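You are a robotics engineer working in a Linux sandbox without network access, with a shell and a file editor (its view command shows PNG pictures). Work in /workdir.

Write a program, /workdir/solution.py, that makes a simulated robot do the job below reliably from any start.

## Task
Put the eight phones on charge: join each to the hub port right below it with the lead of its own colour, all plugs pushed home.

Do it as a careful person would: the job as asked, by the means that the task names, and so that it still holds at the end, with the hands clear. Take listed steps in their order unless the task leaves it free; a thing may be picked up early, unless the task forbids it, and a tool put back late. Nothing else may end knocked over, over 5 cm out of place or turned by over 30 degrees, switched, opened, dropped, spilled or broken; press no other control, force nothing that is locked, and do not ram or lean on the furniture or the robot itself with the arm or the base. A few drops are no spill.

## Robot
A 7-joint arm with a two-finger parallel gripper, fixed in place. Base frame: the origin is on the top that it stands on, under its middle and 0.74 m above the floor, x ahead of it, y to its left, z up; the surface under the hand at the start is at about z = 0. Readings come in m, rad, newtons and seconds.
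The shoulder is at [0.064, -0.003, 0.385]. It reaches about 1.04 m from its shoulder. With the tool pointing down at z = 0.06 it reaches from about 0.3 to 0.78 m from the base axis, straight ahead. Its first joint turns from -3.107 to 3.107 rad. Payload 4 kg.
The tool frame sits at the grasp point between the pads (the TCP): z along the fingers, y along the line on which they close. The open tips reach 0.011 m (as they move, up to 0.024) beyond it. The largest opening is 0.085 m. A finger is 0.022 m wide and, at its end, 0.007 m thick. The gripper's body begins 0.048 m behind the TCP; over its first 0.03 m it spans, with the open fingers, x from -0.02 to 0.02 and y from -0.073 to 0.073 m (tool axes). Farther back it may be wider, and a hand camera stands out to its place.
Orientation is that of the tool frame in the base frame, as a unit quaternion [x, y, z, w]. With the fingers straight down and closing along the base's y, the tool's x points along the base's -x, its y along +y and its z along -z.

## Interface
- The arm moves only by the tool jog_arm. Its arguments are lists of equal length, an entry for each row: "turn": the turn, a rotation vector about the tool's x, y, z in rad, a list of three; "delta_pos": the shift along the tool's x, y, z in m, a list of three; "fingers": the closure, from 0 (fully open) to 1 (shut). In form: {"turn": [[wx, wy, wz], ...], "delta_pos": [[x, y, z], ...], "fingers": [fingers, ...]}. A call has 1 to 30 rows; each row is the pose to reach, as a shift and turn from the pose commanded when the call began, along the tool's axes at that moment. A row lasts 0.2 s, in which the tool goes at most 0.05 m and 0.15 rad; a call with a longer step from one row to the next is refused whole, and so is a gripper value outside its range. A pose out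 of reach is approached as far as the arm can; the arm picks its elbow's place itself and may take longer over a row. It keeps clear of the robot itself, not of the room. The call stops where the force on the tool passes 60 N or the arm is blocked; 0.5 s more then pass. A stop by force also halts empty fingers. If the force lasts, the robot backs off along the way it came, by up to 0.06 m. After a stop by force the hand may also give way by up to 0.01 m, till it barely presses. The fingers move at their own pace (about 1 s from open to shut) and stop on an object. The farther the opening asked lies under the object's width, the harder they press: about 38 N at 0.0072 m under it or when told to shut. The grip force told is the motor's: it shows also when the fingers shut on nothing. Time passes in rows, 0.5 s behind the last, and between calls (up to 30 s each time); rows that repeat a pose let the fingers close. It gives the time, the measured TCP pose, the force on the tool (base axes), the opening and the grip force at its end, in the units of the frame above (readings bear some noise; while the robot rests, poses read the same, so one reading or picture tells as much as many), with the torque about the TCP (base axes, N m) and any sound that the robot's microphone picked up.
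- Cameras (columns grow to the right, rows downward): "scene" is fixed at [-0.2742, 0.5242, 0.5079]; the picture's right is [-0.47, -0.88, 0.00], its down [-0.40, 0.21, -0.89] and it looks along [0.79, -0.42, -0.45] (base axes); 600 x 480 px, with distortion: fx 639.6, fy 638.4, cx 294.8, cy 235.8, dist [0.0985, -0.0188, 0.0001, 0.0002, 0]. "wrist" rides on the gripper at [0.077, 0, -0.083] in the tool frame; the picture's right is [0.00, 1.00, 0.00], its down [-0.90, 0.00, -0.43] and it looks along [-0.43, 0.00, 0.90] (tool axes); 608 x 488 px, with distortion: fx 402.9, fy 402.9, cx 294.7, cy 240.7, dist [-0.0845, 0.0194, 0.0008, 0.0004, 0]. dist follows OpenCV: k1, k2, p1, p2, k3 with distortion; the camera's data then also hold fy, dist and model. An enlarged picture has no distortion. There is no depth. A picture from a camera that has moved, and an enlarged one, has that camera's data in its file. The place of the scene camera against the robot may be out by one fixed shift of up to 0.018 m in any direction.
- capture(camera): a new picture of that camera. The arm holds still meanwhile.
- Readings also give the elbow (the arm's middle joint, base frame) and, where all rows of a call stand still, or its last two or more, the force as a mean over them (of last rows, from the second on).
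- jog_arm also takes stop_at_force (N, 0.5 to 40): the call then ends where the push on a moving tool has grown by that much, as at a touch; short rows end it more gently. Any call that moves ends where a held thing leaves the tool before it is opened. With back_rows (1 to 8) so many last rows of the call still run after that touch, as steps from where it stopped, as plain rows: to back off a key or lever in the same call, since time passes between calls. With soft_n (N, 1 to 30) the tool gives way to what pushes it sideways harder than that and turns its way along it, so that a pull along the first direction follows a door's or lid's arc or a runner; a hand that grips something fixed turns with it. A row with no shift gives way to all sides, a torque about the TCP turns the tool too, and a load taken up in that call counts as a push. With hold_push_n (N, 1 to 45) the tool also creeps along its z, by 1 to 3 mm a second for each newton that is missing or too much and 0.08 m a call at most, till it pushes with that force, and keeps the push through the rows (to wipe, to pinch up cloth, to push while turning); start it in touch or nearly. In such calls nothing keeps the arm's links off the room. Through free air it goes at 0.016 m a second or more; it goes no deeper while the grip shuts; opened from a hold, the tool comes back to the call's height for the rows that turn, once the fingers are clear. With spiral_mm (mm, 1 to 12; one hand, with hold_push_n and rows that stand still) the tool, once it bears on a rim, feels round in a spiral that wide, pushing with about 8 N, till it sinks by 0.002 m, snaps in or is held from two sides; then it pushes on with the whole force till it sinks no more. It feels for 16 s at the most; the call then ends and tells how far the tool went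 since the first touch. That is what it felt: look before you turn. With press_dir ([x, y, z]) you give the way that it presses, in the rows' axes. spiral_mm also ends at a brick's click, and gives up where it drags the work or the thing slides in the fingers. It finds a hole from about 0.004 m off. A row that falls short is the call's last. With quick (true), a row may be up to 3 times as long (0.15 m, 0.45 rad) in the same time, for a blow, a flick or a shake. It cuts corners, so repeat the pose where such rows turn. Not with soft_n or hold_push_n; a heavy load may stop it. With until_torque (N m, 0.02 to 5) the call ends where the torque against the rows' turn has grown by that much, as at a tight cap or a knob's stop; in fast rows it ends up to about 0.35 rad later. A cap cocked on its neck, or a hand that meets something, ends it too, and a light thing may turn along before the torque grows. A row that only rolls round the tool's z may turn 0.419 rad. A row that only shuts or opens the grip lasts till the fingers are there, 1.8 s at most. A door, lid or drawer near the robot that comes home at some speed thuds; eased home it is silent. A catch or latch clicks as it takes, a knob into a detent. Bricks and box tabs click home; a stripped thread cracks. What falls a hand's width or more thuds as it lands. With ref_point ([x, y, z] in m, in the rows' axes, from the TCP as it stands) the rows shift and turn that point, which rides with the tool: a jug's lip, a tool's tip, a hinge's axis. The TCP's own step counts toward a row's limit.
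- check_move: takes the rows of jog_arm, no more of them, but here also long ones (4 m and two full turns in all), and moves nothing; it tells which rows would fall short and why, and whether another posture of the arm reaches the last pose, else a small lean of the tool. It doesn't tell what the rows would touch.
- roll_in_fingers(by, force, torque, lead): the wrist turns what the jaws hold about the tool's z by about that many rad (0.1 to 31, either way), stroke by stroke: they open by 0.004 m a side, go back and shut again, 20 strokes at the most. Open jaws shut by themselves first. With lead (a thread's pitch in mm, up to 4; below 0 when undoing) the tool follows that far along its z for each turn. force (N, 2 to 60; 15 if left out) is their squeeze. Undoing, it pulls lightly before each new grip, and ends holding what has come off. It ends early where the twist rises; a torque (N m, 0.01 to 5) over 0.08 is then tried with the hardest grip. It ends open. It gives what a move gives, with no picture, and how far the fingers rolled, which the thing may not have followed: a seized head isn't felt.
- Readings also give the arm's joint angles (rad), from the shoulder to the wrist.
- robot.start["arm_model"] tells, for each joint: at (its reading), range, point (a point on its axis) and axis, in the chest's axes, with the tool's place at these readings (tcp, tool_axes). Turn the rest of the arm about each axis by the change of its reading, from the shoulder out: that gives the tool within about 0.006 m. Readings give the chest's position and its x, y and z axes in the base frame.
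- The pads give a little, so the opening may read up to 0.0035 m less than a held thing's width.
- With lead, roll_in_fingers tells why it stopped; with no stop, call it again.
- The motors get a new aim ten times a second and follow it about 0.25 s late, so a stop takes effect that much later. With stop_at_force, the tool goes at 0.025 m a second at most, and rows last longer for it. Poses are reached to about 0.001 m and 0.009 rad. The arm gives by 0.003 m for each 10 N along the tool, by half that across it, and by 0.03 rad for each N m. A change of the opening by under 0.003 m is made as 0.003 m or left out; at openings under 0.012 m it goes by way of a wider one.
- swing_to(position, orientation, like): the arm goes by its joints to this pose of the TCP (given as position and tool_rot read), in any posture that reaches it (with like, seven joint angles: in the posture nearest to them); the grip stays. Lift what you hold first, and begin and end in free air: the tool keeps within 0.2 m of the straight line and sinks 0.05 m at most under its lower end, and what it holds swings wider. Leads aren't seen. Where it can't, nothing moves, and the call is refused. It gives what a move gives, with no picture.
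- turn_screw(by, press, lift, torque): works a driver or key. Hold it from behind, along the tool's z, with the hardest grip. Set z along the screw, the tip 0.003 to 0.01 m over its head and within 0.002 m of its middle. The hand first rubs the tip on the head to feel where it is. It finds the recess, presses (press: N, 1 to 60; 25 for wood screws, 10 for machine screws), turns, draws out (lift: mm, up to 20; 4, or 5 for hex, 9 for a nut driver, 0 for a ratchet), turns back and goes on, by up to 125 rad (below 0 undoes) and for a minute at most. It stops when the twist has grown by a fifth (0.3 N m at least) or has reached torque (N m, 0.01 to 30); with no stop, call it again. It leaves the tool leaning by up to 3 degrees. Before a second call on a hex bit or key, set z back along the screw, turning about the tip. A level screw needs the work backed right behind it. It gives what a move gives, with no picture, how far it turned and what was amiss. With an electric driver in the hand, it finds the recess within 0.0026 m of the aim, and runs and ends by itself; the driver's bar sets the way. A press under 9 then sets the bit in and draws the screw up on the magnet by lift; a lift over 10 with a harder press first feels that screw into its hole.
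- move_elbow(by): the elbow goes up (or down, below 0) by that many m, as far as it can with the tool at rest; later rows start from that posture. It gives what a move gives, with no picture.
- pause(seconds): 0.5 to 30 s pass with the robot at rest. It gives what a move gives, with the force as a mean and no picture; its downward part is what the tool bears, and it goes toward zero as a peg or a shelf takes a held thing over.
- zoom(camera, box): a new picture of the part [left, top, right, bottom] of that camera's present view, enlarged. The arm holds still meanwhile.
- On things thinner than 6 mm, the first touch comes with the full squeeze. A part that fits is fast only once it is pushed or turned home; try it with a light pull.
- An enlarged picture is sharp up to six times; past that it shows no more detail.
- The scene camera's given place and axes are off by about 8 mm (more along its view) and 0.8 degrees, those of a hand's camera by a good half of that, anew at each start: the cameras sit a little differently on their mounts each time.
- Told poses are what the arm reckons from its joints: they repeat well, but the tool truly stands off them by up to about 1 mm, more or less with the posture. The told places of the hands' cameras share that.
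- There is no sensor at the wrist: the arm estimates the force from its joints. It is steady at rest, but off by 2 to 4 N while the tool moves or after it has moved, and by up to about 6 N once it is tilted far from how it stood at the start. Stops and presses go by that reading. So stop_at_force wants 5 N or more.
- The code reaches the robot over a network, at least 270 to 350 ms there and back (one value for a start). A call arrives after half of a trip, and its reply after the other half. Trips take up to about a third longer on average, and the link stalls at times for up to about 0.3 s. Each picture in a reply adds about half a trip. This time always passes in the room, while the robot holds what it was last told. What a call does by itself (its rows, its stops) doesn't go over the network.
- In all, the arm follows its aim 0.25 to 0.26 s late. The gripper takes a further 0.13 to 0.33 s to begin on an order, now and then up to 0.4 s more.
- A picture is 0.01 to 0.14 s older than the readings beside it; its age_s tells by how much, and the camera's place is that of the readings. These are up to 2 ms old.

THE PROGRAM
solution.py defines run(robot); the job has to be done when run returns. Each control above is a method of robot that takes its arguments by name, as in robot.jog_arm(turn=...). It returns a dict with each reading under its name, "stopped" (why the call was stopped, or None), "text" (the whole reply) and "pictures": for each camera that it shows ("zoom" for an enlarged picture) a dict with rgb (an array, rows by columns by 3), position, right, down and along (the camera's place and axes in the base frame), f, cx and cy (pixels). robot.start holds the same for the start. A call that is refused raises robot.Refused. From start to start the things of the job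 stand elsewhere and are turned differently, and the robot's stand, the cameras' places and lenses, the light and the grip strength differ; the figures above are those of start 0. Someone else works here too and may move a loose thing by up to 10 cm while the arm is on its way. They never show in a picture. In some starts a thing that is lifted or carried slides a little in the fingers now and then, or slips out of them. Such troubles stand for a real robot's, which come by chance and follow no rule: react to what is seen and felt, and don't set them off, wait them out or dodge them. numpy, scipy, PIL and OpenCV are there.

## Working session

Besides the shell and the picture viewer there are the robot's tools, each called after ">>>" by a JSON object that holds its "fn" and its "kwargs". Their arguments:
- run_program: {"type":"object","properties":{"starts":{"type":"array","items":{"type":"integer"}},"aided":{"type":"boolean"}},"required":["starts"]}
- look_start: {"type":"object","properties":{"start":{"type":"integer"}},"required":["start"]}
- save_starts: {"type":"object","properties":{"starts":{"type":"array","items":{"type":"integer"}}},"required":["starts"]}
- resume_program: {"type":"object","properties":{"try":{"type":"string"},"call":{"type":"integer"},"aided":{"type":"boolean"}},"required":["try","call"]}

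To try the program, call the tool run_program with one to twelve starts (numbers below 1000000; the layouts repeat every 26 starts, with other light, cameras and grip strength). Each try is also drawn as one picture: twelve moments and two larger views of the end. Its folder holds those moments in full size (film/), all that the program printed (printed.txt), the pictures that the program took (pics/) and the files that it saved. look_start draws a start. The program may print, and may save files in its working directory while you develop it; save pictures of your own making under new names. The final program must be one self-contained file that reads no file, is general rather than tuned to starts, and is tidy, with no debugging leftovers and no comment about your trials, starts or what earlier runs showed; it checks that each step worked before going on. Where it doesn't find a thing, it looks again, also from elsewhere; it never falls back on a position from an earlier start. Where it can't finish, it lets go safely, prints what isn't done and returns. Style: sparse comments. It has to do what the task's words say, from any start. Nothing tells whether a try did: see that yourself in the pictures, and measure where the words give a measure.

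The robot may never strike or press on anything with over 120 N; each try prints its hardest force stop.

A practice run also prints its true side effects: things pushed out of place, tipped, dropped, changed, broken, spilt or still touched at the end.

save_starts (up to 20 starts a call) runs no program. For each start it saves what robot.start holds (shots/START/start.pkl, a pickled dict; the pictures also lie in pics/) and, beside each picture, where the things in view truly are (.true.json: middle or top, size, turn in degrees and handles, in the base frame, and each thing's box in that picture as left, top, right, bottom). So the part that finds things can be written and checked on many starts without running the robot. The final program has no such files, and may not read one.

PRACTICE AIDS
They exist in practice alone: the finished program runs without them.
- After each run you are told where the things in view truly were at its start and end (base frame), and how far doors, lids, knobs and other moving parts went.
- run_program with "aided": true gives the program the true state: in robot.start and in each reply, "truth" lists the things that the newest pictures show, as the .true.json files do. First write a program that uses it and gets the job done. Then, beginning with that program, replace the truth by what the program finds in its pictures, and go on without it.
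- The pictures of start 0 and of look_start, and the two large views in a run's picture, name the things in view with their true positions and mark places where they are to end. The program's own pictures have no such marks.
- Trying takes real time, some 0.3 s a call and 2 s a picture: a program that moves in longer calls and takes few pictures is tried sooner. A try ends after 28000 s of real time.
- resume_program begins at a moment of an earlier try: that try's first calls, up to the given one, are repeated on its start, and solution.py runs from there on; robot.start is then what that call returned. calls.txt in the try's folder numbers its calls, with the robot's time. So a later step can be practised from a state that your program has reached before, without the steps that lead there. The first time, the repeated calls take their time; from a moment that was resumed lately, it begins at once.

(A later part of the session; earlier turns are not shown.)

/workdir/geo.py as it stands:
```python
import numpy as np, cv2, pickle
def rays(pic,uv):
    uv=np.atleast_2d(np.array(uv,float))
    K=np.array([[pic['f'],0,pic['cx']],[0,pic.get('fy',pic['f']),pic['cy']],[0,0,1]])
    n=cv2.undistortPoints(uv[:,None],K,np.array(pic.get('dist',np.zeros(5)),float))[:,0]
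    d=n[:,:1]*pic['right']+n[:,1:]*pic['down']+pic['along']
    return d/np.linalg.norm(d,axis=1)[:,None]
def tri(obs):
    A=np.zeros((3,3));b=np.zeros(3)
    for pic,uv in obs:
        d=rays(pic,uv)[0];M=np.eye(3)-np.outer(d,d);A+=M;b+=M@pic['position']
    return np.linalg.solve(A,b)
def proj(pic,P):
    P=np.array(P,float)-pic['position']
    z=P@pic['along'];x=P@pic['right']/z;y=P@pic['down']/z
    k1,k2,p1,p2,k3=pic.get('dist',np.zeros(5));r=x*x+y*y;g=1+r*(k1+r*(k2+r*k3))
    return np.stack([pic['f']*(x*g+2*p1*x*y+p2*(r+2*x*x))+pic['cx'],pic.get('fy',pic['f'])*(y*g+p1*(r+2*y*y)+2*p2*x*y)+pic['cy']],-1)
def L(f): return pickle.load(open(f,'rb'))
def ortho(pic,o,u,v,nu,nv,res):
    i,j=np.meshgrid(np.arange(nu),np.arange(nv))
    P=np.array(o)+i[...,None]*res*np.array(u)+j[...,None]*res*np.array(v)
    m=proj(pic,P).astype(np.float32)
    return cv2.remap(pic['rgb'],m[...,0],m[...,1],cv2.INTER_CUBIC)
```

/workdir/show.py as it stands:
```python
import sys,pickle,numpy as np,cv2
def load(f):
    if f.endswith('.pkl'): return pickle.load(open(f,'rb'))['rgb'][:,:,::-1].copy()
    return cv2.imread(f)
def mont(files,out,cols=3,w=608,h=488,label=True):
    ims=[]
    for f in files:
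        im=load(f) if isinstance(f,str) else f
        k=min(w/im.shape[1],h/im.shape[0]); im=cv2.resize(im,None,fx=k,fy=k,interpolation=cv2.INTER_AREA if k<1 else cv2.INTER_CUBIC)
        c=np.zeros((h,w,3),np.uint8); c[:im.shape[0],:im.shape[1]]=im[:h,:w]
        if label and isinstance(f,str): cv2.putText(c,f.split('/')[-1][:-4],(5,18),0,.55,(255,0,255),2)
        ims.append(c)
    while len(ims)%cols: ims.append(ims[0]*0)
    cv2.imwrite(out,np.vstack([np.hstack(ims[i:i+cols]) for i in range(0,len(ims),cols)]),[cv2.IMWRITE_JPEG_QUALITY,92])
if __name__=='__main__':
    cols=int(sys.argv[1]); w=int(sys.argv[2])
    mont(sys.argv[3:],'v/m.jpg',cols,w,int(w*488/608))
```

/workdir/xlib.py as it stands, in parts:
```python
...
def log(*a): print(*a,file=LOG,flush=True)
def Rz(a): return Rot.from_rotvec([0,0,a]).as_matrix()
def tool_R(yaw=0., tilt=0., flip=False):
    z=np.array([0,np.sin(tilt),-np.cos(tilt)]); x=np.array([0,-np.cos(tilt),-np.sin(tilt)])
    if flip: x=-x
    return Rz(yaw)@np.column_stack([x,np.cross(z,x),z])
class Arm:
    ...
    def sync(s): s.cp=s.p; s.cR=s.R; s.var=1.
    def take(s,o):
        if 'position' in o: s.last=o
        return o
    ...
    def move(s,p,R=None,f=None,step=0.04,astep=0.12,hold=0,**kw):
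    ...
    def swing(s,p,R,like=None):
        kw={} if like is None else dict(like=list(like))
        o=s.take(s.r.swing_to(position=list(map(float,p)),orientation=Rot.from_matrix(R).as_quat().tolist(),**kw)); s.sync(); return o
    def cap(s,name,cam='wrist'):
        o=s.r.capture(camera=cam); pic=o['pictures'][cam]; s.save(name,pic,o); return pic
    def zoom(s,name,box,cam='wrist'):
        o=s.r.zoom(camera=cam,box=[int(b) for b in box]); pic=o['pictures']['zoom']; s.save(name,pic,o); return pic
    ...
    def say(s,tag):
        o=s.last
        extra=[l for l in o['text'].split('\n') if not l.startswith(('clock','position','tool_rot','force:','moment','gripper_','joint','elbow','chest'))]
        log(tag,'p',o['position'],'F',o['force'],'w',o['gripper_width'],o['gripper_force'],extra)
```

View /workdir/v/m.jpg

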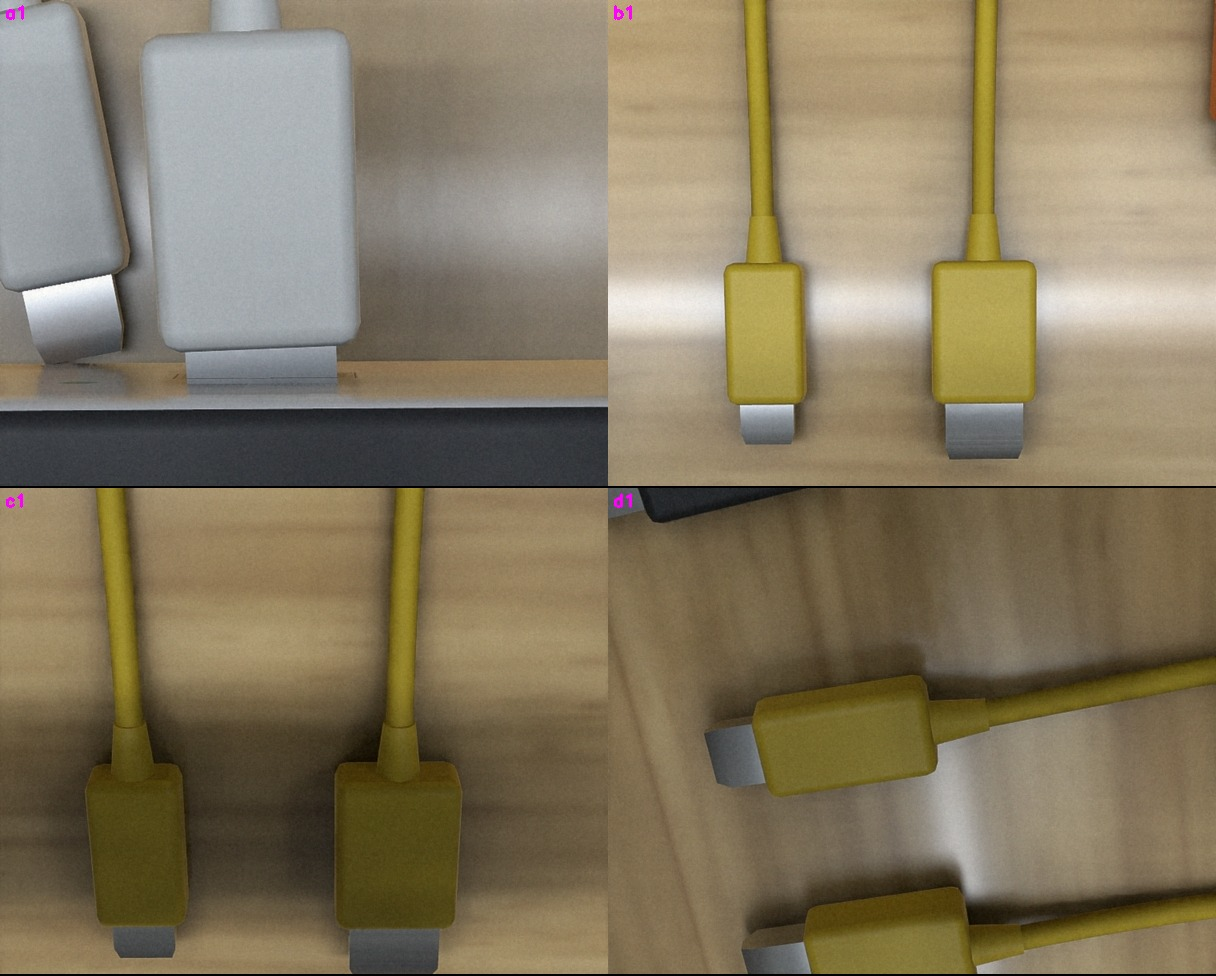

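```bash
cd /workdir; cat >> xlib.py <<'E'
def tr(a,name):
    o=a.r.capture(camera='wrist')
    for t in o.get('truth') or []:
        if t['name']==name: return '%s yaw %s tilt %s z %s'%(t['centre'],t['yaw'],t['tilt'],t['foot_top_z'])
def rel(a,d,n=4,hold=2,w=(0,0,0),**kw):
    d=a.cR.T@np.array(d,float); w=a.cR.T@np.array(w,float)
    return a.take(a.r.jog_arm(turn=[list(w*min(i,n)/n) for i in range(1,n+hold+1)],delta_pos=[list(d*min(i,n)/n) for i in range(1,n+hold+1)],fingers=[a.f]*(n+hold),**kw))
E
cat > e1.py <<'E'
def run(robot):
    a=Arm(robot,f=1.); N='wide white plug'
    R=a.cR
    def S(tag): a.say(tag); log('    ',a.last['tool_rot'],a.last['moment'],tr(a,N))
    S('start')
    a.move([0.383,0.318,0.0495],R)
    for i in range(6):
        rel(a,[0,0.002,0]); S('face')
    rel(a,[0,-0.014,0]); a.sync()
    a.move([0.3808,0.320,0.0575],R); a.move([0.3808,0.320,0.0575],R); S('pre')
    for i in range(12):
        rel(a,[0,0.003,0]); S('in')
        if a.last['force'][1]<-42: break
    a.zoom('a1',[240,290,350,380])
    for k in range(4):
        f=np.array(a.last['force']); rel(a,f*[0.3,0.5,0.3]/1000); S('relax')
    a.zoom('b1',[240,290,350,380])
    a.f=0.7; rel(a,[0,0,0],1,0); S('open'); a.zoom('c1',[240,290,350,380]); a.sync()
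    a.move(a.cp+[0,-0.0,0.08],R)
    R=tool_R(0,0)
    a.move([0.38,0.347+0.077,0.12],R,f=0); a.zoom('d1',[235,10,345,100]); S('end')
E
cat xlib.py e1.py > solution.py
```

```text
(no output)
```

>>> {"fn": "resume_program", "kwargs": {"try": "runs/008_start0", "call": 6, "aided": true}}

```text
start 0: the program ran to its end; ended at 94 s after 59 calls; force stops 0; side effects: none; picture: runs/011_start0/film.png
truly, at the start (base frame, m): red charging lead middle [0.296, 0.216, 0.002]; wide red plug middle [0.287, 0.287, 0.004], turned -6.0 degrees; small red plug middle [0.321, 0.282, 0.004], turned -6.0 degrees; yellow charging lead middle [0.517, 0.221, 0.002]; wide yellow plug middle [0.5, 0.291, 0.004], turned 0.0 degrees; small yellow plug middle [0.534, 0.29, 0.004], turned 0.0 degrees; blue charging lead middle [0.253, 0.135, 0.002]; wide blue plug middle [0.225, 0.202, 0.004], turned 9.0 degrees; small blue plug middle [0.259, 0.206, 0.004], turned 9.0 degrees; white charging lead middle [0.376, 0.222, 0.002]; wide white plug middle [0.359, 0.292, 0.004], turned 0.0 degrees; small white plug middle [0.393, 0.291, 0.004], turned 0.0 degrees; green charging lead middle [0.621, 0.154, 0.003]; wide green plug middle [0.639, 0.225, 0.004], turned -28.0 degrees; small green plug middle [0.668, 0.207, 0.004], turned -28.0 degrees; purple charging lead middle [0.675, 0.236, 0.002]
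truly, at the end (base frame, m): red charging lead middle [0.296, 0.216, 0.002]; wide red plug middle [0.287, 0.287, 0.004], turned -6.0 degrees; small red plug middle [0.321, 0.282, 0.004], turned -6.0 degrees; yellow charging lead middle [0.517, 0.221, 0.002]; wide yellow plug middle [0.5, 0.291, 0.004], turned 0.0 degrees; small yellow plug middle [0.534, 0.29, 0.004], turned 0.0 degrees; blue charging lead middle [0.253, 0.135, 0.002]; wide blue plug middle [0.225, 0.202, 0.004], turned 9.0 degrees; small blue plug middle [0.259, 0.206, 0.004], turned 9.0 degrees; white charging lead middle [0.389, 0.269, 0.014]; wide white plug middle [0.379, 0.342, 0.032], turned 0.0 degrees; small white plug middle [0.399, 0.334, 0.004], turned 9.0 degrees; green charging lead middle [0.621, 0.154, 0.003]; wide green plug middle [0.639, 0.225, 0.004], turned -28.0 degrees; small green plug middle [0.668, 0.207, 0.004], turned -28.0 degrees; purple charging lead middle [0.675, 0.236, 0.002]
```

```bash
cd /workdir; D=$(ls -d runs/* | tail -1); cat $D/log.txt | sed "s/\['mean force.*\]'\]//" | cut -c1-150; python3 show.py 4 400 $D/{a1,b1,c1,d1}.pkl
```

```text
start p [0.3825, 0.2998, 0.0495] F [-2.6, -0.6, -0.7] w 0.016 38.1 []
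     [0.706, -0.692, -0.106, -0.105] [0.15, -0.44, -0.13] [0.382, 0.31, 0.027] yaw 1.0 tilt 90 z [0.022, 0.031]
face p [0.3831, 0.3199, 0.0496] F [-3.0, 1.1, -0.7] w 0.016 37.6 
     [0.706, -0.693, -0.105, -0.105] [-0.11, -0.43, 0.03] [0.383, 0.33, 0.027] yaw 1.0 tilt 90 z [0.022, 0.031]
face p [0.3831, 0.322, 0.0496] F [-1.1, -0.9, -0.8] w 0.016 37.1 
     [0.706, -0.693, -0.105, -0.105] [0.29, -0.26, -0.01] [0.383, 0.332, 0.027] yaw 1.0 tilt 90 z [0.022, 0.031]
face p [0.3835, 0.3229, 0.0494] F [-2.5, -2.7, -0.7] w 0.016 38.2 
     [0.705, -0.693, -0.104, -0.104] [0.17, -0.47, -0.07] [0.383, 0.333, 0.026] yaw 1.0 tilt 90 z [0.022, 0.03]
face p [0.3835, 0.323, 0.0492] F [-1.7, -6.8, 0.7] w 0.016 37.8 
     [0.705, -0.694, -0.103, -0.103] [0.16, -0.35, -0.09] [0.383, 0.333, 0.026] yaw 1.0 tilt 90 z [0.022, 0.03]
face p [0.3835, 0.323, 0.0492] F [-2.3, -8.3, 1.4] w 0.016 38.2 
     [0.705, -0.694, -0.103, -0.103] [0.13, -0.33, -0.09] [0.383, 0.333, 0.026] yaw 1.0 tilt 90 z [0.021, 0.03]
face p [0.3835, 0.3231, 0.0491] F [-2.7, -11.9, 3.4] w 0.016 38.0 
     [0.705, -0.695, -0.102, -0.101] [0.04, -0.4, -0.15] [0.383, 0.333, 0.026] yaw 1.0 tilt 89 z [0.021, 0.03]
pre p [0.3804, 0.3202, 0.0573] F [-2.2, -0.2, 1.6] w 0.016 37.4 []
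     [0.705, -0.693, -0.109, -0.104] [0.18, -0.5, 0.01] [0.38, 0.33, 0.034] yaw 1.0 tilt 90 z [0.03, 0.039]
in p [0.3808, 0.3228, 0.0573] F [-1.1, 2.0, 0.1] w 0.016 37.5 
     [0.705, -0.693, -0.109, -0.104] [-0.13, -0.3, 0.02] [0.38, 0.333, 0.034] yaw 1.0 tilt 90 z [0.03, 0.039]
in p [0.3805, 0.3249, 0.0564] F [-1.5, -3.8, -2.1] w 0.016 37.8 
     [0.706, -0.693, -0.106, -0.101] [-0.06, -0.1, -0.06] [0.38, 0.335, 0.033] yaw 1.0 tilt 88 z [0.028, 0.038]
in p [0.3806, 0.3257, 0.0564] F [-2.1, -7.9, 0.9] w 0.016 37.5 
     [0.705, -0.694, -0.105, -0.1] [-0.01, -0.23, -0.03] [0.38, 0.335, 0.033] yaw 1.0 tilt 88 z [0.028, 0.038]
in p [0.3802, 0.3272, 0.0563] F [-2.4, -10.0, 1.5] w 0.016 37.7 
     [0.705, -0.695, -0.105, -0.098] [-0.1, -0.27, 0.06] [0.38, 0.337, 0.033] yaw 1.0 tilt 87 z [0.028, 0.038]
in p [0.3803, 0.3279, 0.0564] F [-3.8, -13.6, 1.9] w 0.016 37.5 
     [0.705, -0.695, -0.104, -0.097] [-0.06, -0.38, 0.01] [0.38, 0.337, 0.033] yaw 1.0 tilt 87 z [0.028, 0.038]
in p [0.3803, 0.3326, 0.0563] F [-3.3, -11.9, 0.1] w 0.016 37.6 ['mean force: [-3.21, -12.03, 0.07]', 'heard: snap']
     [0.704, -0.695, -0.105, -0.098] [0.09, -0.26, -0.05] [0.38, 0.342, 0.033] yaw 1.0 tilt 87 z [0.028, 0.038]
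in p [0.3803, 0.3327, 0.0564] F [-3.6, -17.1, 1.8] w 0.016 37.6 
     [0.704, -0.696, -0.104, -0.096] [0.01, -0.25, -0.06] [0.379, 0.342, 0.033] yaw 1.0 tilt 87 z [0.028, 0.038]
in p [0.3803, 0.3329, 0.0565] F [-3.5, -22.7, 3.4] w 0.016 37.7 
     [0.703, -0.697, -0.102, -0.093] [-0.07, -0.23, -0.03] [0.379, 0.342, 0.033] yaw 1.0 tilt 86 z [0.027, 0.038]
in p [0.3803, 0.3331, 0.0565] F [-4.1, -26.1, 4.6] w 0.016 37.3 
     [0.703, -0.698, -0.102, -0.091] [-0.1, -0.23, -0.03] [0.379, 0.342, 0.033] yaw 1.0 tilt 86 z [0.027, 0.038]
in p [0.3803, 0.3333, 0.0565] F [-4.9, -31.5, 6.5] w 0.016 37.8 
     [0.703, -0.698, -0.101, -0.09] [-0.17, -0.22, -0.02] [0.379, 0.342, 0.033] yaw 1.0 tilt 86 z [0.027, 0.039]
in p [0.3802, 0.3337, 0.0561] F [-3.4, -35.2, 7.4] w 0.016 37.8 
     [0.702, -0.699, -0.099, -0.088] [-0.32, -0.13, -0.03] [0.379, 0.342, 0.033] yaw 0.0 tilt 87 z [0.027, 0.038]
in p [0.3803, 0.3345, 0.0557] F [-4.1, -38.0, 7.0] w 0.016 37.5 
     [0.702, -0.7, -0.098, -0.084] [-0.49, -0.22, 0.04] [0.379, 0.342, 0.032] yaw 0.0 tilt 88 z [0.028, 0.037]
relax p [0.3801, 0.3336, 0.0552] F [0.8, -5.7, -6.8] w 0.016 37.6 
     [0.704, -0.695, -0.103, -0.099] [-0.24, -0.21, -0.01] [0.379, 0.342, 0.032] yaw 1.0 tilt 90 z [0.028, 0.036]
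relax p [0.3802, 0.3333, 0.055] F [-1.2, -3.0, -5.7] w 0.016 38.0 
     [0.705, -0.694, -0.107, -0.101] [-0.01, -0.28, 0.01] [0.38, 0.342, 0.032] yaw 1.0 tilt 90 z [0.028, 0.036]
relax p [0.3801, 0.3332, 0.0549] F [-1.1, -1.6, -4.1] w 0.016 37.9 
     [0.705, -0.694, -0.107, -0.103] [0.04, -0.26, 0.04] [0.38, 0.342, 0.032] yaw 1.0 tilt 90 z [0.028, 0.036]
relax p [0.3801, 0.3331, 0.0546] F [-1.0, 0.9, -0.5] w 0.016 38.0 
     [0.704, -0.694, -0.108, -0.106] [0.24, -0.32, -0.01] [0.38, 0.342, 0.032] yaw 1.0 tilt 91 z [0.027, 0.036]
open p [0.3795, 0.3321, 0.0549] F [-3.3, -1.4, 0.6] w 0.0255 0.1 
     [0.704, -0.694, -0.108, -0.106] [0.29, -0.55, -0.08] [0.379, 0.342, 0.032] yaw 0.0 tilt 91 z [0.027, 0.036]
end p [0.3796, 0.4245, 0.1192] F [-2.7, -1.4, -0.4] w 0.0853 0.1 []
     [0.708, -0.706, 0.0, 0.0] [0.24, -0.45, 0.26] [0.379, 0.342, 0.032] yaw 0.0 tilt 91 z [0.027, 0.036]
```

View /workdir/v/m.jpg

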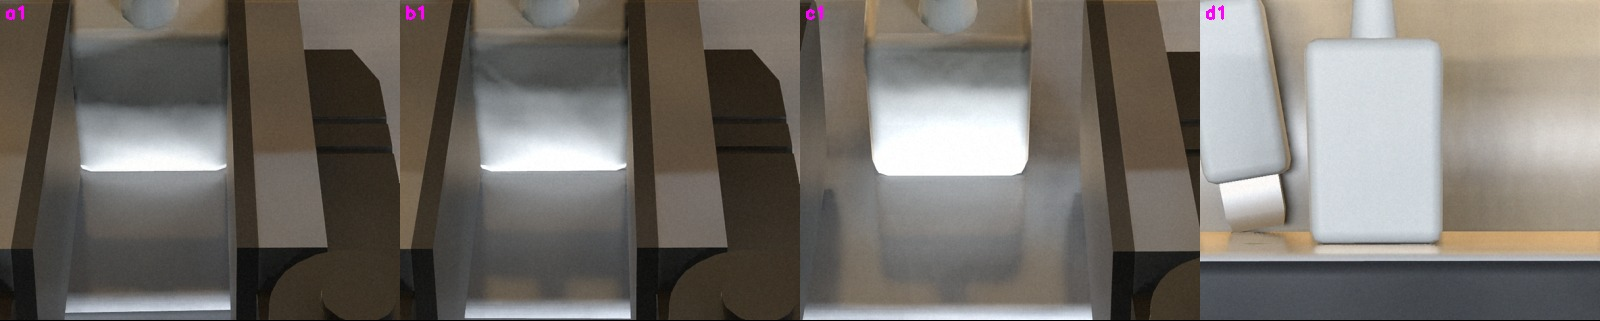

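```bash
cd /workdir
cat >> xlib.py <<'E'
def T(a,name):
    o=a.r.capture(camera='wrist')
    for t in o.get('truth') or []:
        if t['name']==name: return t
E
cat > e1.py <<'E'
def run(robot):
    a=Arm(robot)
    def S(tag,N): a.say(tag); log('    ',tr(a,N))
    def pick(N,th=0.2):
        t=T(a,N); log(t); yaw=np.radians(t['yaw']); c=np.array(t['centre']); R=tool_R(yaw,th)
        p=np.array([c[0],c[1],0.001+0.011*np.sin(th)])-Rz(yaw)@[0,0.002,0]-R[:,2]*0.024
        a.move(p+[0,0,0.05],R,f=0.72,hold=2); a.move(p,R,step=0.01); a.move(p,R,f=1); S('shut',N)
        return R.T@(c-a.p)
    o=a.swing([0.35,0.25,0.25],tool_R(),like=[0.7,0.6,0,1.5,0,1.0,-2.3])
    R=tool_R(np.pi/2,0)
    a.move([0.376,0.172,0.08],R,f=0.75); a.cap('a')
    a.move([0.376,0.172,0.0245],R,step=0.01); a.move(a.cp,R,f=1); a.say('cable')
    a.move([0.376,0.172,0.22],R); a.move([0.4,0.1,0.22],tool_R(0,0));  a.move([0.43,0.1,0.22],tool_R(-np.pi/2,0)); a.cap('bs','scene')
    a.move([0.43,0.1,0.16]); a.move([0.43,0.0,0.1],step=0.02);a.move([0.43,-0.05,0.03],step=0.02); a.move(a.cp,f=0.6); a.move(a.cp+[0,0,0.1])
    a.move([0.43,0.05,0.15],tool_R()); a.cap('c')
    N='wide white plug'
    off=pick(N); a.move(a.cp+[0,0,0.2]); R=tool_R(0.016,0.2)
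    a.move(np.array([0.3795,0.30,0.22])-R@off,R)
    a.move(np.array([0.3795,0.30,0.032])-R@off,R,step=0.02); S('low',N); a.cap('d')
    a.move(np.array([0.3795,0.328,0.032])-R@off,R,step=0.01); S('pre',N)
    for i in range(7):
        rel(a,[0,0.004,0]); S('in',N)
        if a.last['force'][1]<-25: break
    for k in range(2):
        f=np.array(a.last['force']); rel(a,f*[0.3,0.5,0.3]/1000)
    a.f=0.7; rel(a,[0,0,0],1,0); a.sync()
    a.move(a.cp+[0,-0.02,0.08]); a.cap('e');a.cap('es','scene')
E
cat xlib.py e1.py > solution.py
```

```text
(no output)
```

>>> {"fn": "run_program", "kwargs": {"starts": [0], "aided": true}}

```text
start 0: the program ran to its end; ended at 94 s after 46 calls; force stops 0; side effects: none; picture: runs/012_start0/film.png
truly, at the start (base frame, m): red charging lead middle [0.296, 0.216, 0.002]; wide red plug middle [0.287, 0.287, 0.004], turned -6.0 degrees; small red plug middle [0.321, 0.282, 0.004], turned -6.0 degrees; yellow charging lead middle [0.517, 0.221, 0.002]; wide yellow plug middle [0.5, 0.291, 0.004], turned 0.0 degrees; small yellow plug middle [0.534, 0.29, 0.004], turned 0.0 degrees; blue charging lead middle [0.253, 0.135, 0.002]; wide blue plug middle [0.225, 0.202, 0.004], turned 9.0 degrees; small blue plug middle [0.259, 0.206, 0.004], turned 9.0 degrees; white charging lead middle [0.376, 0.222, 0.002]; wide white plug middle [0.359, 0.292, 0.004], turned 0.0 degrees; small white plug middle [0.393, 0.291, 0.004], turned 0.0 degrees; green charging lead middle [0.621, 0.154, 0.003]; wide green plug middle [0.639, 0.225, 0.004], turned -28.0 degrees; small green plug middle [0.668, 0.207, 0.004], turned -28.0 degrees; purple charging lead middle [0.675, 0.236, 0.002]
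truly, at the end (base frame, m): red charging lead middle [0.296, 0.216, 0.002]; wide red plug middle [0.287, 0.287, 0.004], turned -6.0 degrees; small red plug middle [0.321, 0.282, 0.004], turned -6.0 degrees; yellow charging lead middle [0.517, 0.221, 0.002]; wide yellow plug middle [0.5, 0.291, 0.004], turned 0.0 degrees; small yellow plug middle [0.534, 0.29, 0.004], turned 0.0 degrees; blue charging lead middle [0.253, 0.135, 0.002]; wide blue plug middle [0.225, 0.202, 0.004], turned 9.0 degrees; small blue plug middle [0.259, 0.206, 0.004], turned 9.0 degrees; white charging lead middle [0.356, 0.326, 0.037]; wide white plug middle [0.365, 0.329, 0.004], turned -25.0 degrees; small white plug middle [0.414, 0.333, 0.004], turned -40.0 degrees; green charging lead middle [0.621, 0.154, 0.003]; purple charging lead middle [0.675, 0.236, 0.002]; wide purple plug middle [0.666, 0.308, 0.004], turned -7.0 degrees; small purple plug middle [0.7, 0.302, 0.004], turned -7.0 degrees
```

```bash
cd /workdir; D=$(ls -d runs/* | tail -1); cat $D/log.txt | sed "s/'mean force[^]]*\]'//" | cut -c1-190; python3 show.py 3 500 $D/{a,bs,c,d,e,es}.pkl
```

```text
cable p [0.3759, 0.1718, 0.0249] F [-1.1, -0.3, 1.9] w 0.002 37.4 []
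{'name': 'wide white plug', 'centre': [0.46, 0.118, 0.004], 'size': [0.016, 0.008, 0.038], 'yaw': 178.0, 'tilt': 90, 'foot_top_z': [0.0, 0.008]}
shut p [0.4586, 0.125, 0.0283] F [-3.8, 2.3, 8.1] w 0.016 37.5 []
     [0.458, 0.119, 0.005] yaw 178.0 tilt 92 z [0.0, 0.01]
low p [0.3815, 0.293, 0.0558] F [-1.5, -1.1, 1.8] w 0.016 37.3 []
     [0.381, 0.3, 0.033] yaw 2.0 tilt 92 z [0.028, 0.038]
pre p [0.3807, 0.3193, 0.0548] F [-1.3, -3.4, -0.3] w 0.016 36.8 []
     [0.38, 0.326, 0.031] yaw 2.0 tilt 93 z [0.026, 0.037]
in p [0.3811, 0.3225, 0.0547] F [-1.1, -4.1, 0.4] w 0.016 37.8 []
     [0.38, 0.329, 0.031] yaw 1.0 tilt 93 z [0.026, 0.037]
in p [0.3807, 0.3253, 0.0545] F [-2.3, -6.0, -0.9] w 0.016 37.6 []
     [0.38, 0.332, 0.031] yaw 1.0 tilt 93 z [0.026, 0.036]
in p [0.3822, 0.3272, 0.0551] F [-0.9, -9.7, 0.7] w 0.016 37.8 []
     [0.382, 0.333, 0.032] yaw 1.0 tilt 94 z [0.026, 0.037]
in p [0.3823, 0.3273, 0.0549] F [-1.7, -13.5, 2.5] w 0.016 38.0 []
     [0.382, 0.333, 0.031] yaw 0.0 tilt 94 z [0.026, 0.037]
in p [0.3823, 0.3275, 0.055] F [-2.2, -19.4, 6.3] w 0.016 37.8 []
     [0.382, 0.333, 0.031] yaw 0.0 tilt 95 z [0.026, 0.037]
in p [0.3824, 0.3277, 0.0551] F [-2.3, -27.0, 8.4] w 0.016 37.8 []
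     [0.382, 0.333, 0.031] yaw 0.0 tilt 95 z [0.026, 0.037]
```

View /workdir/v/m.jpg

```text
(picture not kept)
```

```bash
cd /workdir; cat runs/012_start0/calls.txt | head -24 | tr '\n' ';'; python3 - <<'E'
s=open('e1.py').read()
s=s.replace("yaw=np.radians(t['yaw'])","yaw=np.radians((t['yaw']+90)%180-90)")
i=s.index("    o=a.swing"); j=s.index("    N='wide white plug'")
s=s[:i]+"    a.f=0.6\n"+s[j:]
open('e1.py','w').write(s)
E
cat xlib.py e1.py > solution.py
```

```text
1 13.2 s swing_to;2 16.9 s jog_arm;3 17.3 s capture;4 19.5 s jog_arm;5 21.1 s jog_arm;6 23.0 s jog_arm;7 26.6 s jog_arm;8 30.3 s jog_arm;9 30.7 s capture;10 32.1 s jog_arm;11 34.2 s jog_arm;12 36.0 s jog_arm;13 38.0 s jog_arm;14 39.5 s jog_arm;15 43.2 s jog_arm;16 43.5 s capture;17 44.1 s capture;18 50.8 s jog_arm;19 52.7 s jog_arm;20 54.3 s jog_arm;21 54.7 s capture;22 56.8 s jog_arm;23 62.8 s jog_arm;24 65.8 s jog_arm;
```

>>> {"fn": "resume_program", "kwargs": {"try": "runs/012_start0", "call": 15, "aided": true}}

```text
start 0: the program ran to its end; ended at 88 s after 32 calls; force stops 0; side effects: none; picture: runs/013_start0/film.png
truly, at the start (base frame, m): red charging lead middle [0.296, 0.216, 0.002]; wide red plug middle [0.287, 0.287, 0.004], turned -6.0 degrees; small red plug middle [0.321, 0.282, 0.004], turned -6.0 degrees; yellow charging lead middle [0.517, 0.221, 0.002]; wide yellow plug middle [0.5, 0.291, 0.004], turned 0.0 degrees; small yellow plug middle [0.534, 0.29, 0.004], turned 0.0 degrees; blue charging lead middle [0.253, 0.135, 0.002]; wide blue plug middle [0.225, 0.202, 0.004], turned 9.0 degrees; small blue plug middle [0.259, 0.206, 0.004], turned 9.0 degrees; white charging lead middle [0.376, 0.222, 0.002]; wide white plug middle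 [0.359, 0.292, 0.004], turned 0.0 degrees; small white plug middle [0.393, 0.291, 0.004], turned 0.0 degrees; green charging lead middle [0.621, 0.154, 0.003]; wide green plug middle [0.639, 0.225, 0.004], turned -28.0 degrees; small green plug middle [0.668, 0.207, 0.004], turned -28.0 degrees; purple charging lead middle [0.675, 0.236, 0.002]
truly, at the end (base frame, m): red charging lead middle [0.295, 0.217, 0.002]; wide red plug middle [0.287, 0.287, 0.004], turned -6.0 degrees; small red plug middle [0.304, 0.285, 0.004], turned 6.0 degrees; yellow charging lead middle [0.517, 0.221, 0.002]; wide yellow plug middle [0.5, 0.291, 0.004], turned 0.0 degrees; small yellow plug middle [0.534, 0.29, 0.004], turned 0.0 degrees; blue charging lead middle [0.253, 0.135, 0.002]; wide blue plug middle [0.225, 0.202, 0.004], turned 9.0 degrees; small blue plug middle [0.259, 0.206, 0.004], turned 9.0 degrees; white charging lead middle [0.363, 0.275, 0.013]; wide white plug middle [0.379, 0.342, 0.032], turned -180.0 degrees; small white plug middle [0.409, 0.303, 0.004], turned 100.0 degrees; green charging lead middle [0.621, 0.154, 0.003]; purple charging lead middle [0.675, 0.236, 0.002]; wide purple plug middle [0.666, 0.308, 0.004], turned -7.0 degrees; small purple plug middle [0.7, 0.302, 0.004], turned -7.0 degrees
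```

```bash
cd /workdir; D=$(ls -d runs/* | tail -1); cat $D/log.txt | sed "s/'mean force[^]]*\]'//" | cut -c1-190; python3 show.py 3 500 $D/{d,e,es}.pkl
```

```text
{'name': 'wide white plug', 'centre': [0.46, 0.118, 0.004], 'size': [0.016, 0.008, 0.038], 'yaw': 178.0, 'tilt': 90, 'foot_top_z': [0.0, 0.008]}
shut p [0.4596, 0.1116, 0.0271] F [0.2, 1.2, -0.7] w 0.016 38.0 []
     [0.459, 0.118, 0.004] yaw 178.0 tilt 90 z [0.0, 0.008]
low p [0.3795, 0.2941, 0.0546] F [-2.8, -1.3, 0.5] w 0.016 38.0 []
     [0.379, 0.3, 0.032] yaw -179.0 tilt 90 z [0.028, 0.036]
pre p [0.3783, 0.3214, 0.0548] F [-2.5, -0.1, -0.8] w 0.016 37.9 []
     [0.378, 0.328, 0.032] yaw -179.0 tilt 90 z [0.028, 0.036]
in p [0.3784, 0.3256, 0.0551] F [-1.6, 1.2, -0.4] w 0.016 37.7 []
     [0.378, 0.332, 0.032] yaw -179.0 tilt 90 z [0.028, 0.037]
in p [0.3793, 0.3271, 0.0548] F [-1.5, -3.7, 0.2] w 0.016 37.7 []
     [0.379, 0.334, 0.032] yaw -179.0 tilt 90 z [0.028, 0.037]
in p [0.3796, 0.3289, 0.055] F [-2.5, -7.8, 2.0] w 0.016 37.8 []
     [0.379, 0.335, 0.032] yaw -179.0 tilt 90 z [0.028, 0.037]
in p [0.3797, 0.3308, 0.0549] F [-1.7, -11.4, 3.8] w 0.016 37.7 []
     [0.379, 0.337, 0.032] yaw -179.0 tilt 89 z [0.028, 0.037]
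in p [0.3796, 0.3356, 0.0552] F [0.2, -9.8, 3.0] w 0.016 37.6 [, 'heard: snap']
     [0.379, 0.342, 0.032] yaw -179.0 tilt 89 z [0.028, 0.037]
in p [0.3796, 0.3358, 0.0552] F [-0.1, -15.4, 5.2] w 0.016 37.7 []
     [0.379, 0.342, 0.032] yaw -179.0 tilt 89 z [0.028, 0.037]
in p [0.3797, 0.336, 0.0554] F [-1.0, -22.5, 7.6] w 0.016 37.5 []
     [0.379, 0.342, 0.032] yaw -180.0 tilt 89 z [0.028, 0.037]
```

View /workdir/v/m.jpg

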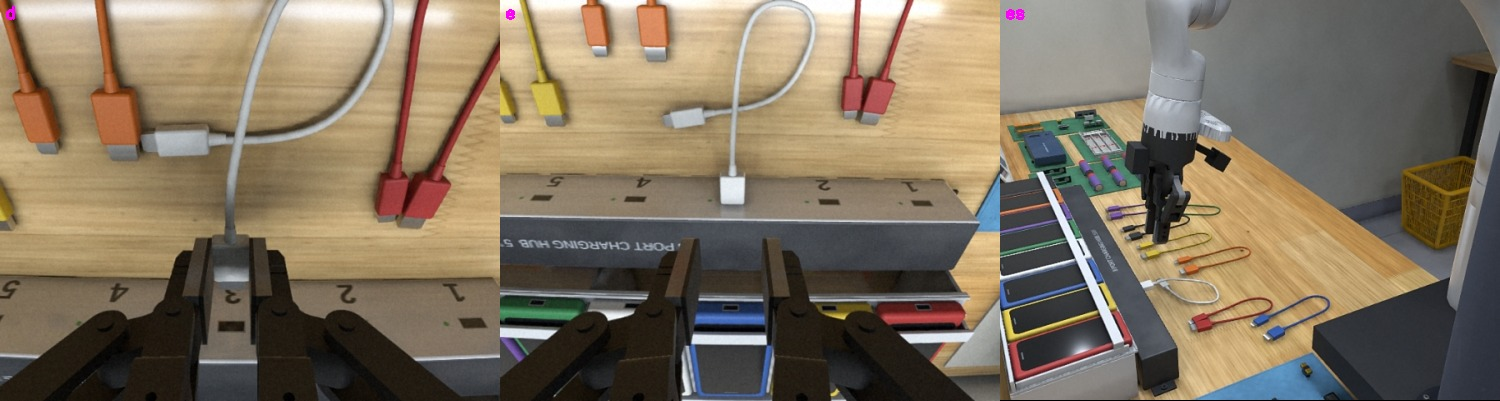

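```bash
cd /workdir
cat > cal0.py <<'E'
from geo import *
from scipy.optimize import least_squares
from scipy.spatial.transform import Rotation as Rot
np.set_printoptions(precision=4,suppress=True,linewidth=200)
pics=[L(f'runs/004_start0/{n}.pkl') for n in 'abcdefg']+[L(f'runs/005_start0/{n}.pkl') for n in 'abcdef']
def fixed(pic,c):
    q=dict(pic); C=np.column_stack([pic['right'],pic['down'],pic['along']])
    q['position']=pic['position']+C@c[:3]; C=C@Rot.from_rotvec(c[3:]).as_matrix()
    q['right'],q['down'],q['along']=C.T; return q
def pts(b):
    u=np.array([np.cos(b[3]),np.sin(b[3]),0]); v=np.array([-u[1],u[0],0])
    H=b[:3]+np.arange(8)[:,None]*b[4]*u
    return np.vstack([H,H+b[5]*u+b[6]*v+[0,0,b[7]]]),u,v
def find(pic,P,u,w,h,rad):
    res=0.00025; n=int((rad+w)/res); m=int((rad+h)/res)
    g=ortho(pic,P-u*n*res-[0,0,m*res],u,[0,0,1],2*n+1,2*m+1,res).astype(np.float32).max(2)
    a,b=int(w/2/res),int(h/2/res); t=np.ones((2*b+1+10,2*a+1+16),np.float32); t[5:-5,8:-8]=0; t=cv2.GaussianBlur(t,(0,0),1.5)
    r=cv2.matchTemplate(g,t,cv2.TM_CCOEFF_NORMED); j,i=np.unravel_index(r.argmax(),r.shape)
    Q=P+u*(i-(r.shape[1]-1)/2)*res+[0,0,(j-(r.shape[0]-1)/2)*res]
    return proj(pic,Q),r.max()
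c=np.zeros(6); b=np.array([0.2515,0.3545,0.0264,0.016,0.066,0,0.054,0.046])
for it in range(3):
    P,u,v=pts(b); obs=[]
    for i,p in enumerate(pics):
        q=fixed(p,c)
        for k in range(16):
            uv=proj(q,P[k]); d=P[k]-q['position']
            if not(20<uv[0]<590 and 20<uv[1]<470) or d@v/np.linalg.norm(d)<0.35: continue
            z,s=find(q,P[k],u,*((0.0135,0.006) if k<8 else (0.009,0.005)),0.002)
            if s>0.75: obs.append((i,k,z))
    def res(x):
        P=pts(x[6:])[0]; Q=[fixed(p,x[:6]) for p in pics]
        return np.concatenate([proj(Q[i],P[k])-z for i,k,z in obs]+[x[:3]/0.01])
    r=least_squares(res,np.r_[c,b],loss='soft_l1',f_scale=0.5,x_scale=0.01); c,b=r.x[:6],r.x[6:]
    print(len(obs),np.median(abs(r.fun)),c,b, pts(b)[0][2])
pickle.dump((c,b),open('cal0.pkl','wb'))
E
python3 cal0.py
```

```text
42 0.17089229030625575 [ 0.0002 -0.0002 -0.0103 -0.0006  0.0006  0.0045] [ 0.2509  0.3524  0.0325 -0.0003  0.066  -0.      0.054   0.0467] [0.3829 0.3524 0.0325]
64 0.18197068188118237 [ 0.0021 -0.0016 -0.0101 -0.002  -0.0003  0.0042] [ 0.2493  0.3519  0.0315 -0.0004  0.066   0.      0.0537  0.0469] [0.3813 0.3519 0.0315]
64 0.13161122189805496 [ 0.0019 -0.0017 -0.01   -0.0021  0.      0.0041] [ 0.2494  0.352   0.0315 -0.0003  0.066  -0.      0.0537  0.0469] [0.3814 0.3519 0.0315]
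```

```bash
cd /workdir; cat >> geo.py <<'E'
from scipy.spatial.transform import Rotation as Rot
np.set_printoptions(precision=4,suppress=True,linewidth=200)
def fixed(pic,c):
    q=dict(pic); C=np.column_stack([pic['right'],pic['down'],pic['along']])
    q['position']=pic['position']+C@c[:3]; C=C@Rot.from_rotvec(c[3:]).as_matrix()
    q['right'],q['down'],q['along']=C.T; return q
E
python3 - <<'E'
from geo import *
c,b=L('cal0.pkl')
A={n:fixed(L(f'runs/005_start0/{n}.pkl'),c) for n in ['a','c','e','f','d','b','a1','b1','c1']}
B={n:fixed(L(f'runs/004_start0/{n}.pkl'),c) for n in 'abcdefg'}
# horizontal edges: (picture,row at centre column)
def edge(name,obs):
    M=[];r=[]
    for p,uv in obs:
        d=rays(p,uv)[0]; n=np.array([-d[2],d[1]]); M.append(n); r.append(n@p['position'][1:])
    s=np.linalg.lstsq(np.array(M),np.array(r),rcond=None)
    print(name,s[0]-[0.352,0],s[1])
edge('hub top front',[(A['a'],(300,180)),(A['c'],(300,247)),(A['f'],(300,213)),(A['e'],(100,119))])
edge('hub top back',[(A['a'],(300,262)),(A['c'],(300,302)),(A['f'],(200,268)),(A['e'],(100,196))])
edge('bar front',[(A['a'],(300,355)),(A['c'],(300,390)),(A['f'],(150,314)),(A['e'],(100,248))])
edge('bar back',[(A['a'],(300,372)),(A['c'],(300,399)),(A['f'],(150,326)),(A['e'],(100,269))])
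edge('rack back',[(A['a'],(300,449)),(A['c'],(300,432)),(A['e'],(250,399))])
edge('lip top',[(A['a1'],(300,275)),(A['b1'],(200,238)),(A['c1'],(300,371))])
edge('lip front',[(A['a1'],(300,255)),(A['b1'],(200,222)),(A['c1'],(300,355))])
edge('shelf bottom',[(A['a1'],(300,229)),(A['b1'],(200,199)),(A['c1'],(300,321))])
im1=ortho(A['e'],(0.18,0.56,0.087),(1,0,0),(0,-1,0),600,480,0.0005)
im2=ortho(A['c1'],(0.3814-0.015,0.4057,0.0784+0.015),(1,0,0),(0,0,-1),600,480,0.00005)
im3=ortho(fixed(L('runs/005_start0/d1.pkl'),c),(0.3814-0.015,0.352,0.0315+0.012),(1,0,0),(0,0,-1),600,480,0.00005)
cv2.imwrite('v/m.jpg',np.hstack([im1,im2,im3])[:,:,::-1])
import json
s=pickle.load(open('shots/3/start.pkl','rb'))['pictures']['scene']; s2=pickle.load(open('shots/2/start.pkl','rb'))['pictures']['scene']
print('pole',tri([(s,(88,38)),(s2,(333,195))]))
for n,p,uv in [('plate corner',s,(183,80)),('plate corner',s,(40,220))]:
    d=rays(p,uv)[0]; print(n,p['position']+d*(0.075-p['position'][2])/d[2])
E
```

```text
hub top front [0.0002 0.0514] [0.]
hub top back [0.0485 0.0501] [0.]
bar front [0.0677 0.0875] [0.]
bar back [0.0798 0.0887] [0.]
rack back [0.1866 0.0856] [0.]
lip top [0.0534 0.0735] [0.]
lip front [0.0518 0.0721] [0.]
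shelf bottom [0.0521 0.068 ] [0.]
pole [-0.0402  0.1637  0.1063]
plate corner [0.1038 0.2341 0.075 ]
plate corner [ 0.1107 -0.1042  0.075 ]
```

View /workdir/v/m.jpg

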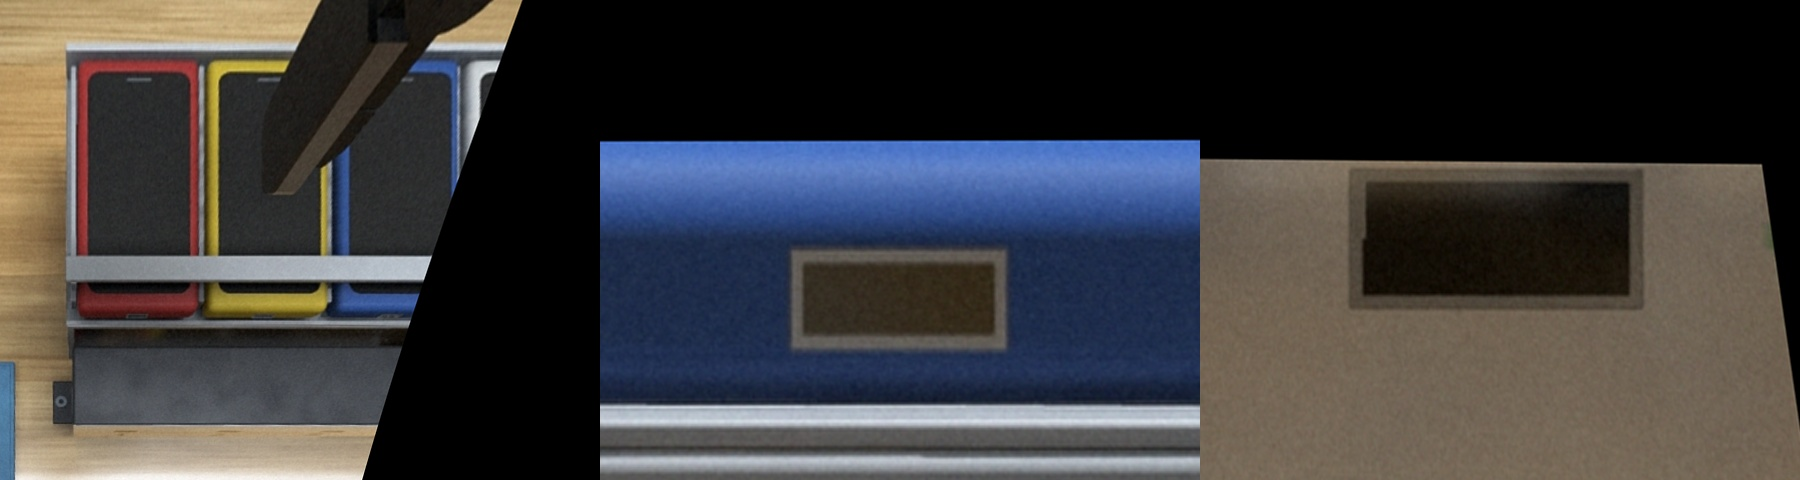

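```bash
cd /workdir
python3 - <<'E'
from geo import *
ims=[L(f'runs/004_start0/{n}.pkl')['rgb'] for n in 'abcdefg']
m=np.max(ims,0)
a=cv2.resize(m[295:375,95:175],None,fx=6,fy=6,interpolation=cv2.INTER_CUBIC); b=cv2.resize(m[295:375,395:475],None,fx=6,fy=6,interpolation=cv2.INTER_CUBIC)
cv2.imwrite('v/m.jpg',np.hstack([cv2.resize(m,(600,480)),a,b])[:,:,::-1])
E
```

```text
(no output)
```

View /workdir/v/m.jpg

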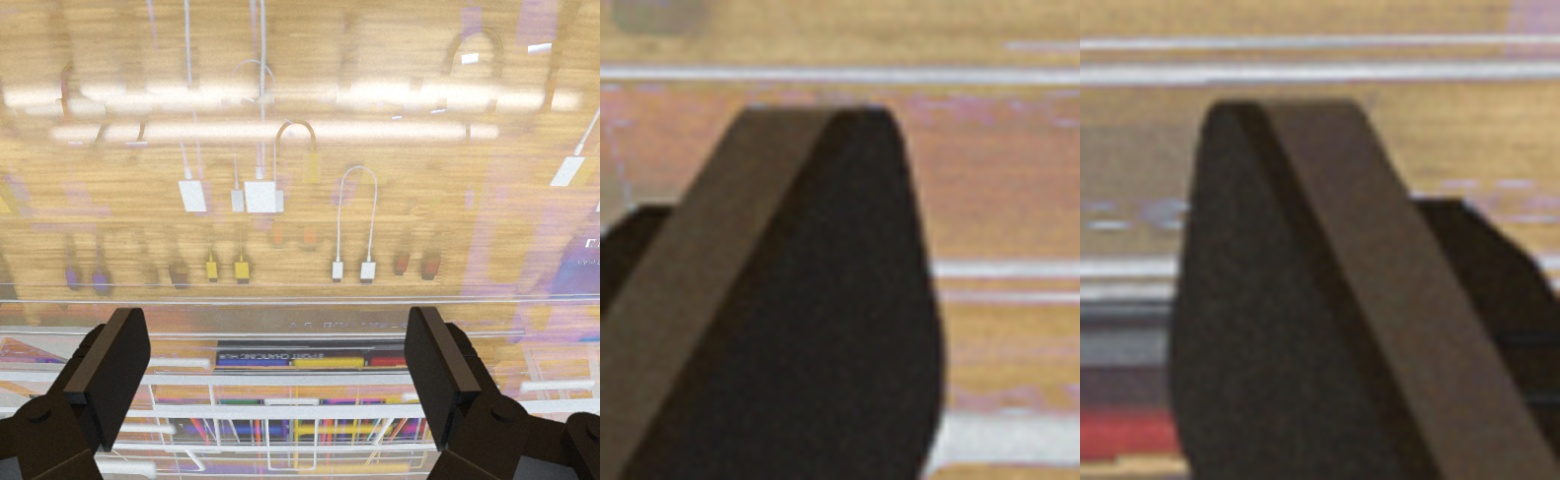

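>>> {"fn": "save_starts", "kwargs": {"starts": [26,27,28,33,34,41,42,43,46,50,52,53,54,59,60,67,68,69,72,76]}}

```text
shots/26: start.pkl, pics/000_scene.true.json, pics/000_wrist.true.json
shots/27: start.pkl, pics/000_scene.true.json, pics/000_wrist.true.json
shots/28: start.pkl, pics/000_scene.true.json, pics/000_wrist.true.json
shots/33: start.pkl, pics/000_scene.true.json, pics/000_wrist.true.json
shots/34: start.pkl, pics/000_scene.true.json, pics/000_wrist.true.json
shots/41: start.pkl, pics/000_scene.true.json, pics/000_wrist.true.json
shots/42: start.pkl, pics/000_scene.true.json, pics/000_wrist.true.json
shots/43: start.pkl, pics/000_scene.true.json, pics/000_wrist.true.json
shots/46: start.pkl, pics/000_scene.true.json, pics/000_wrist.true.json
shots/50: start.pkl, pics/000_scene.true.json, pics/000_wrist.true.json
shots/52: start.pkl, pics/000_scene.true.json, pics/000_wrist.true.json
shots/53: start.pkl, pics/000_scene.true.json, pics/000_wrist.true.json
shots/54: start.pkl, pics/000_scene.true.json, pics/000_wrist.true.json
shots/59: start.pkl, pics/000_scene.true.json, pics/000_wrist.true.json
shots/60: start.pkl, pics/000_scene.true.json, pics/000_wrist.true.json
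shots/67: start.pkl, pics/000_scene.true.json, pics/000_wrist.true.json
shots/68: start.pkl, pics/000_scene.true.json, pics/000_wrist.true.json
shots/69: start.pkl, pics/000_scene.true.json, pics/000_wrist.true.json
shots/72: start.pkl, pics/000_scene.true.json, pics/000_wrist.true.json
shots/76: start.pkl, pics/000_scene.true.json, pics/000_wrist.true.json
```

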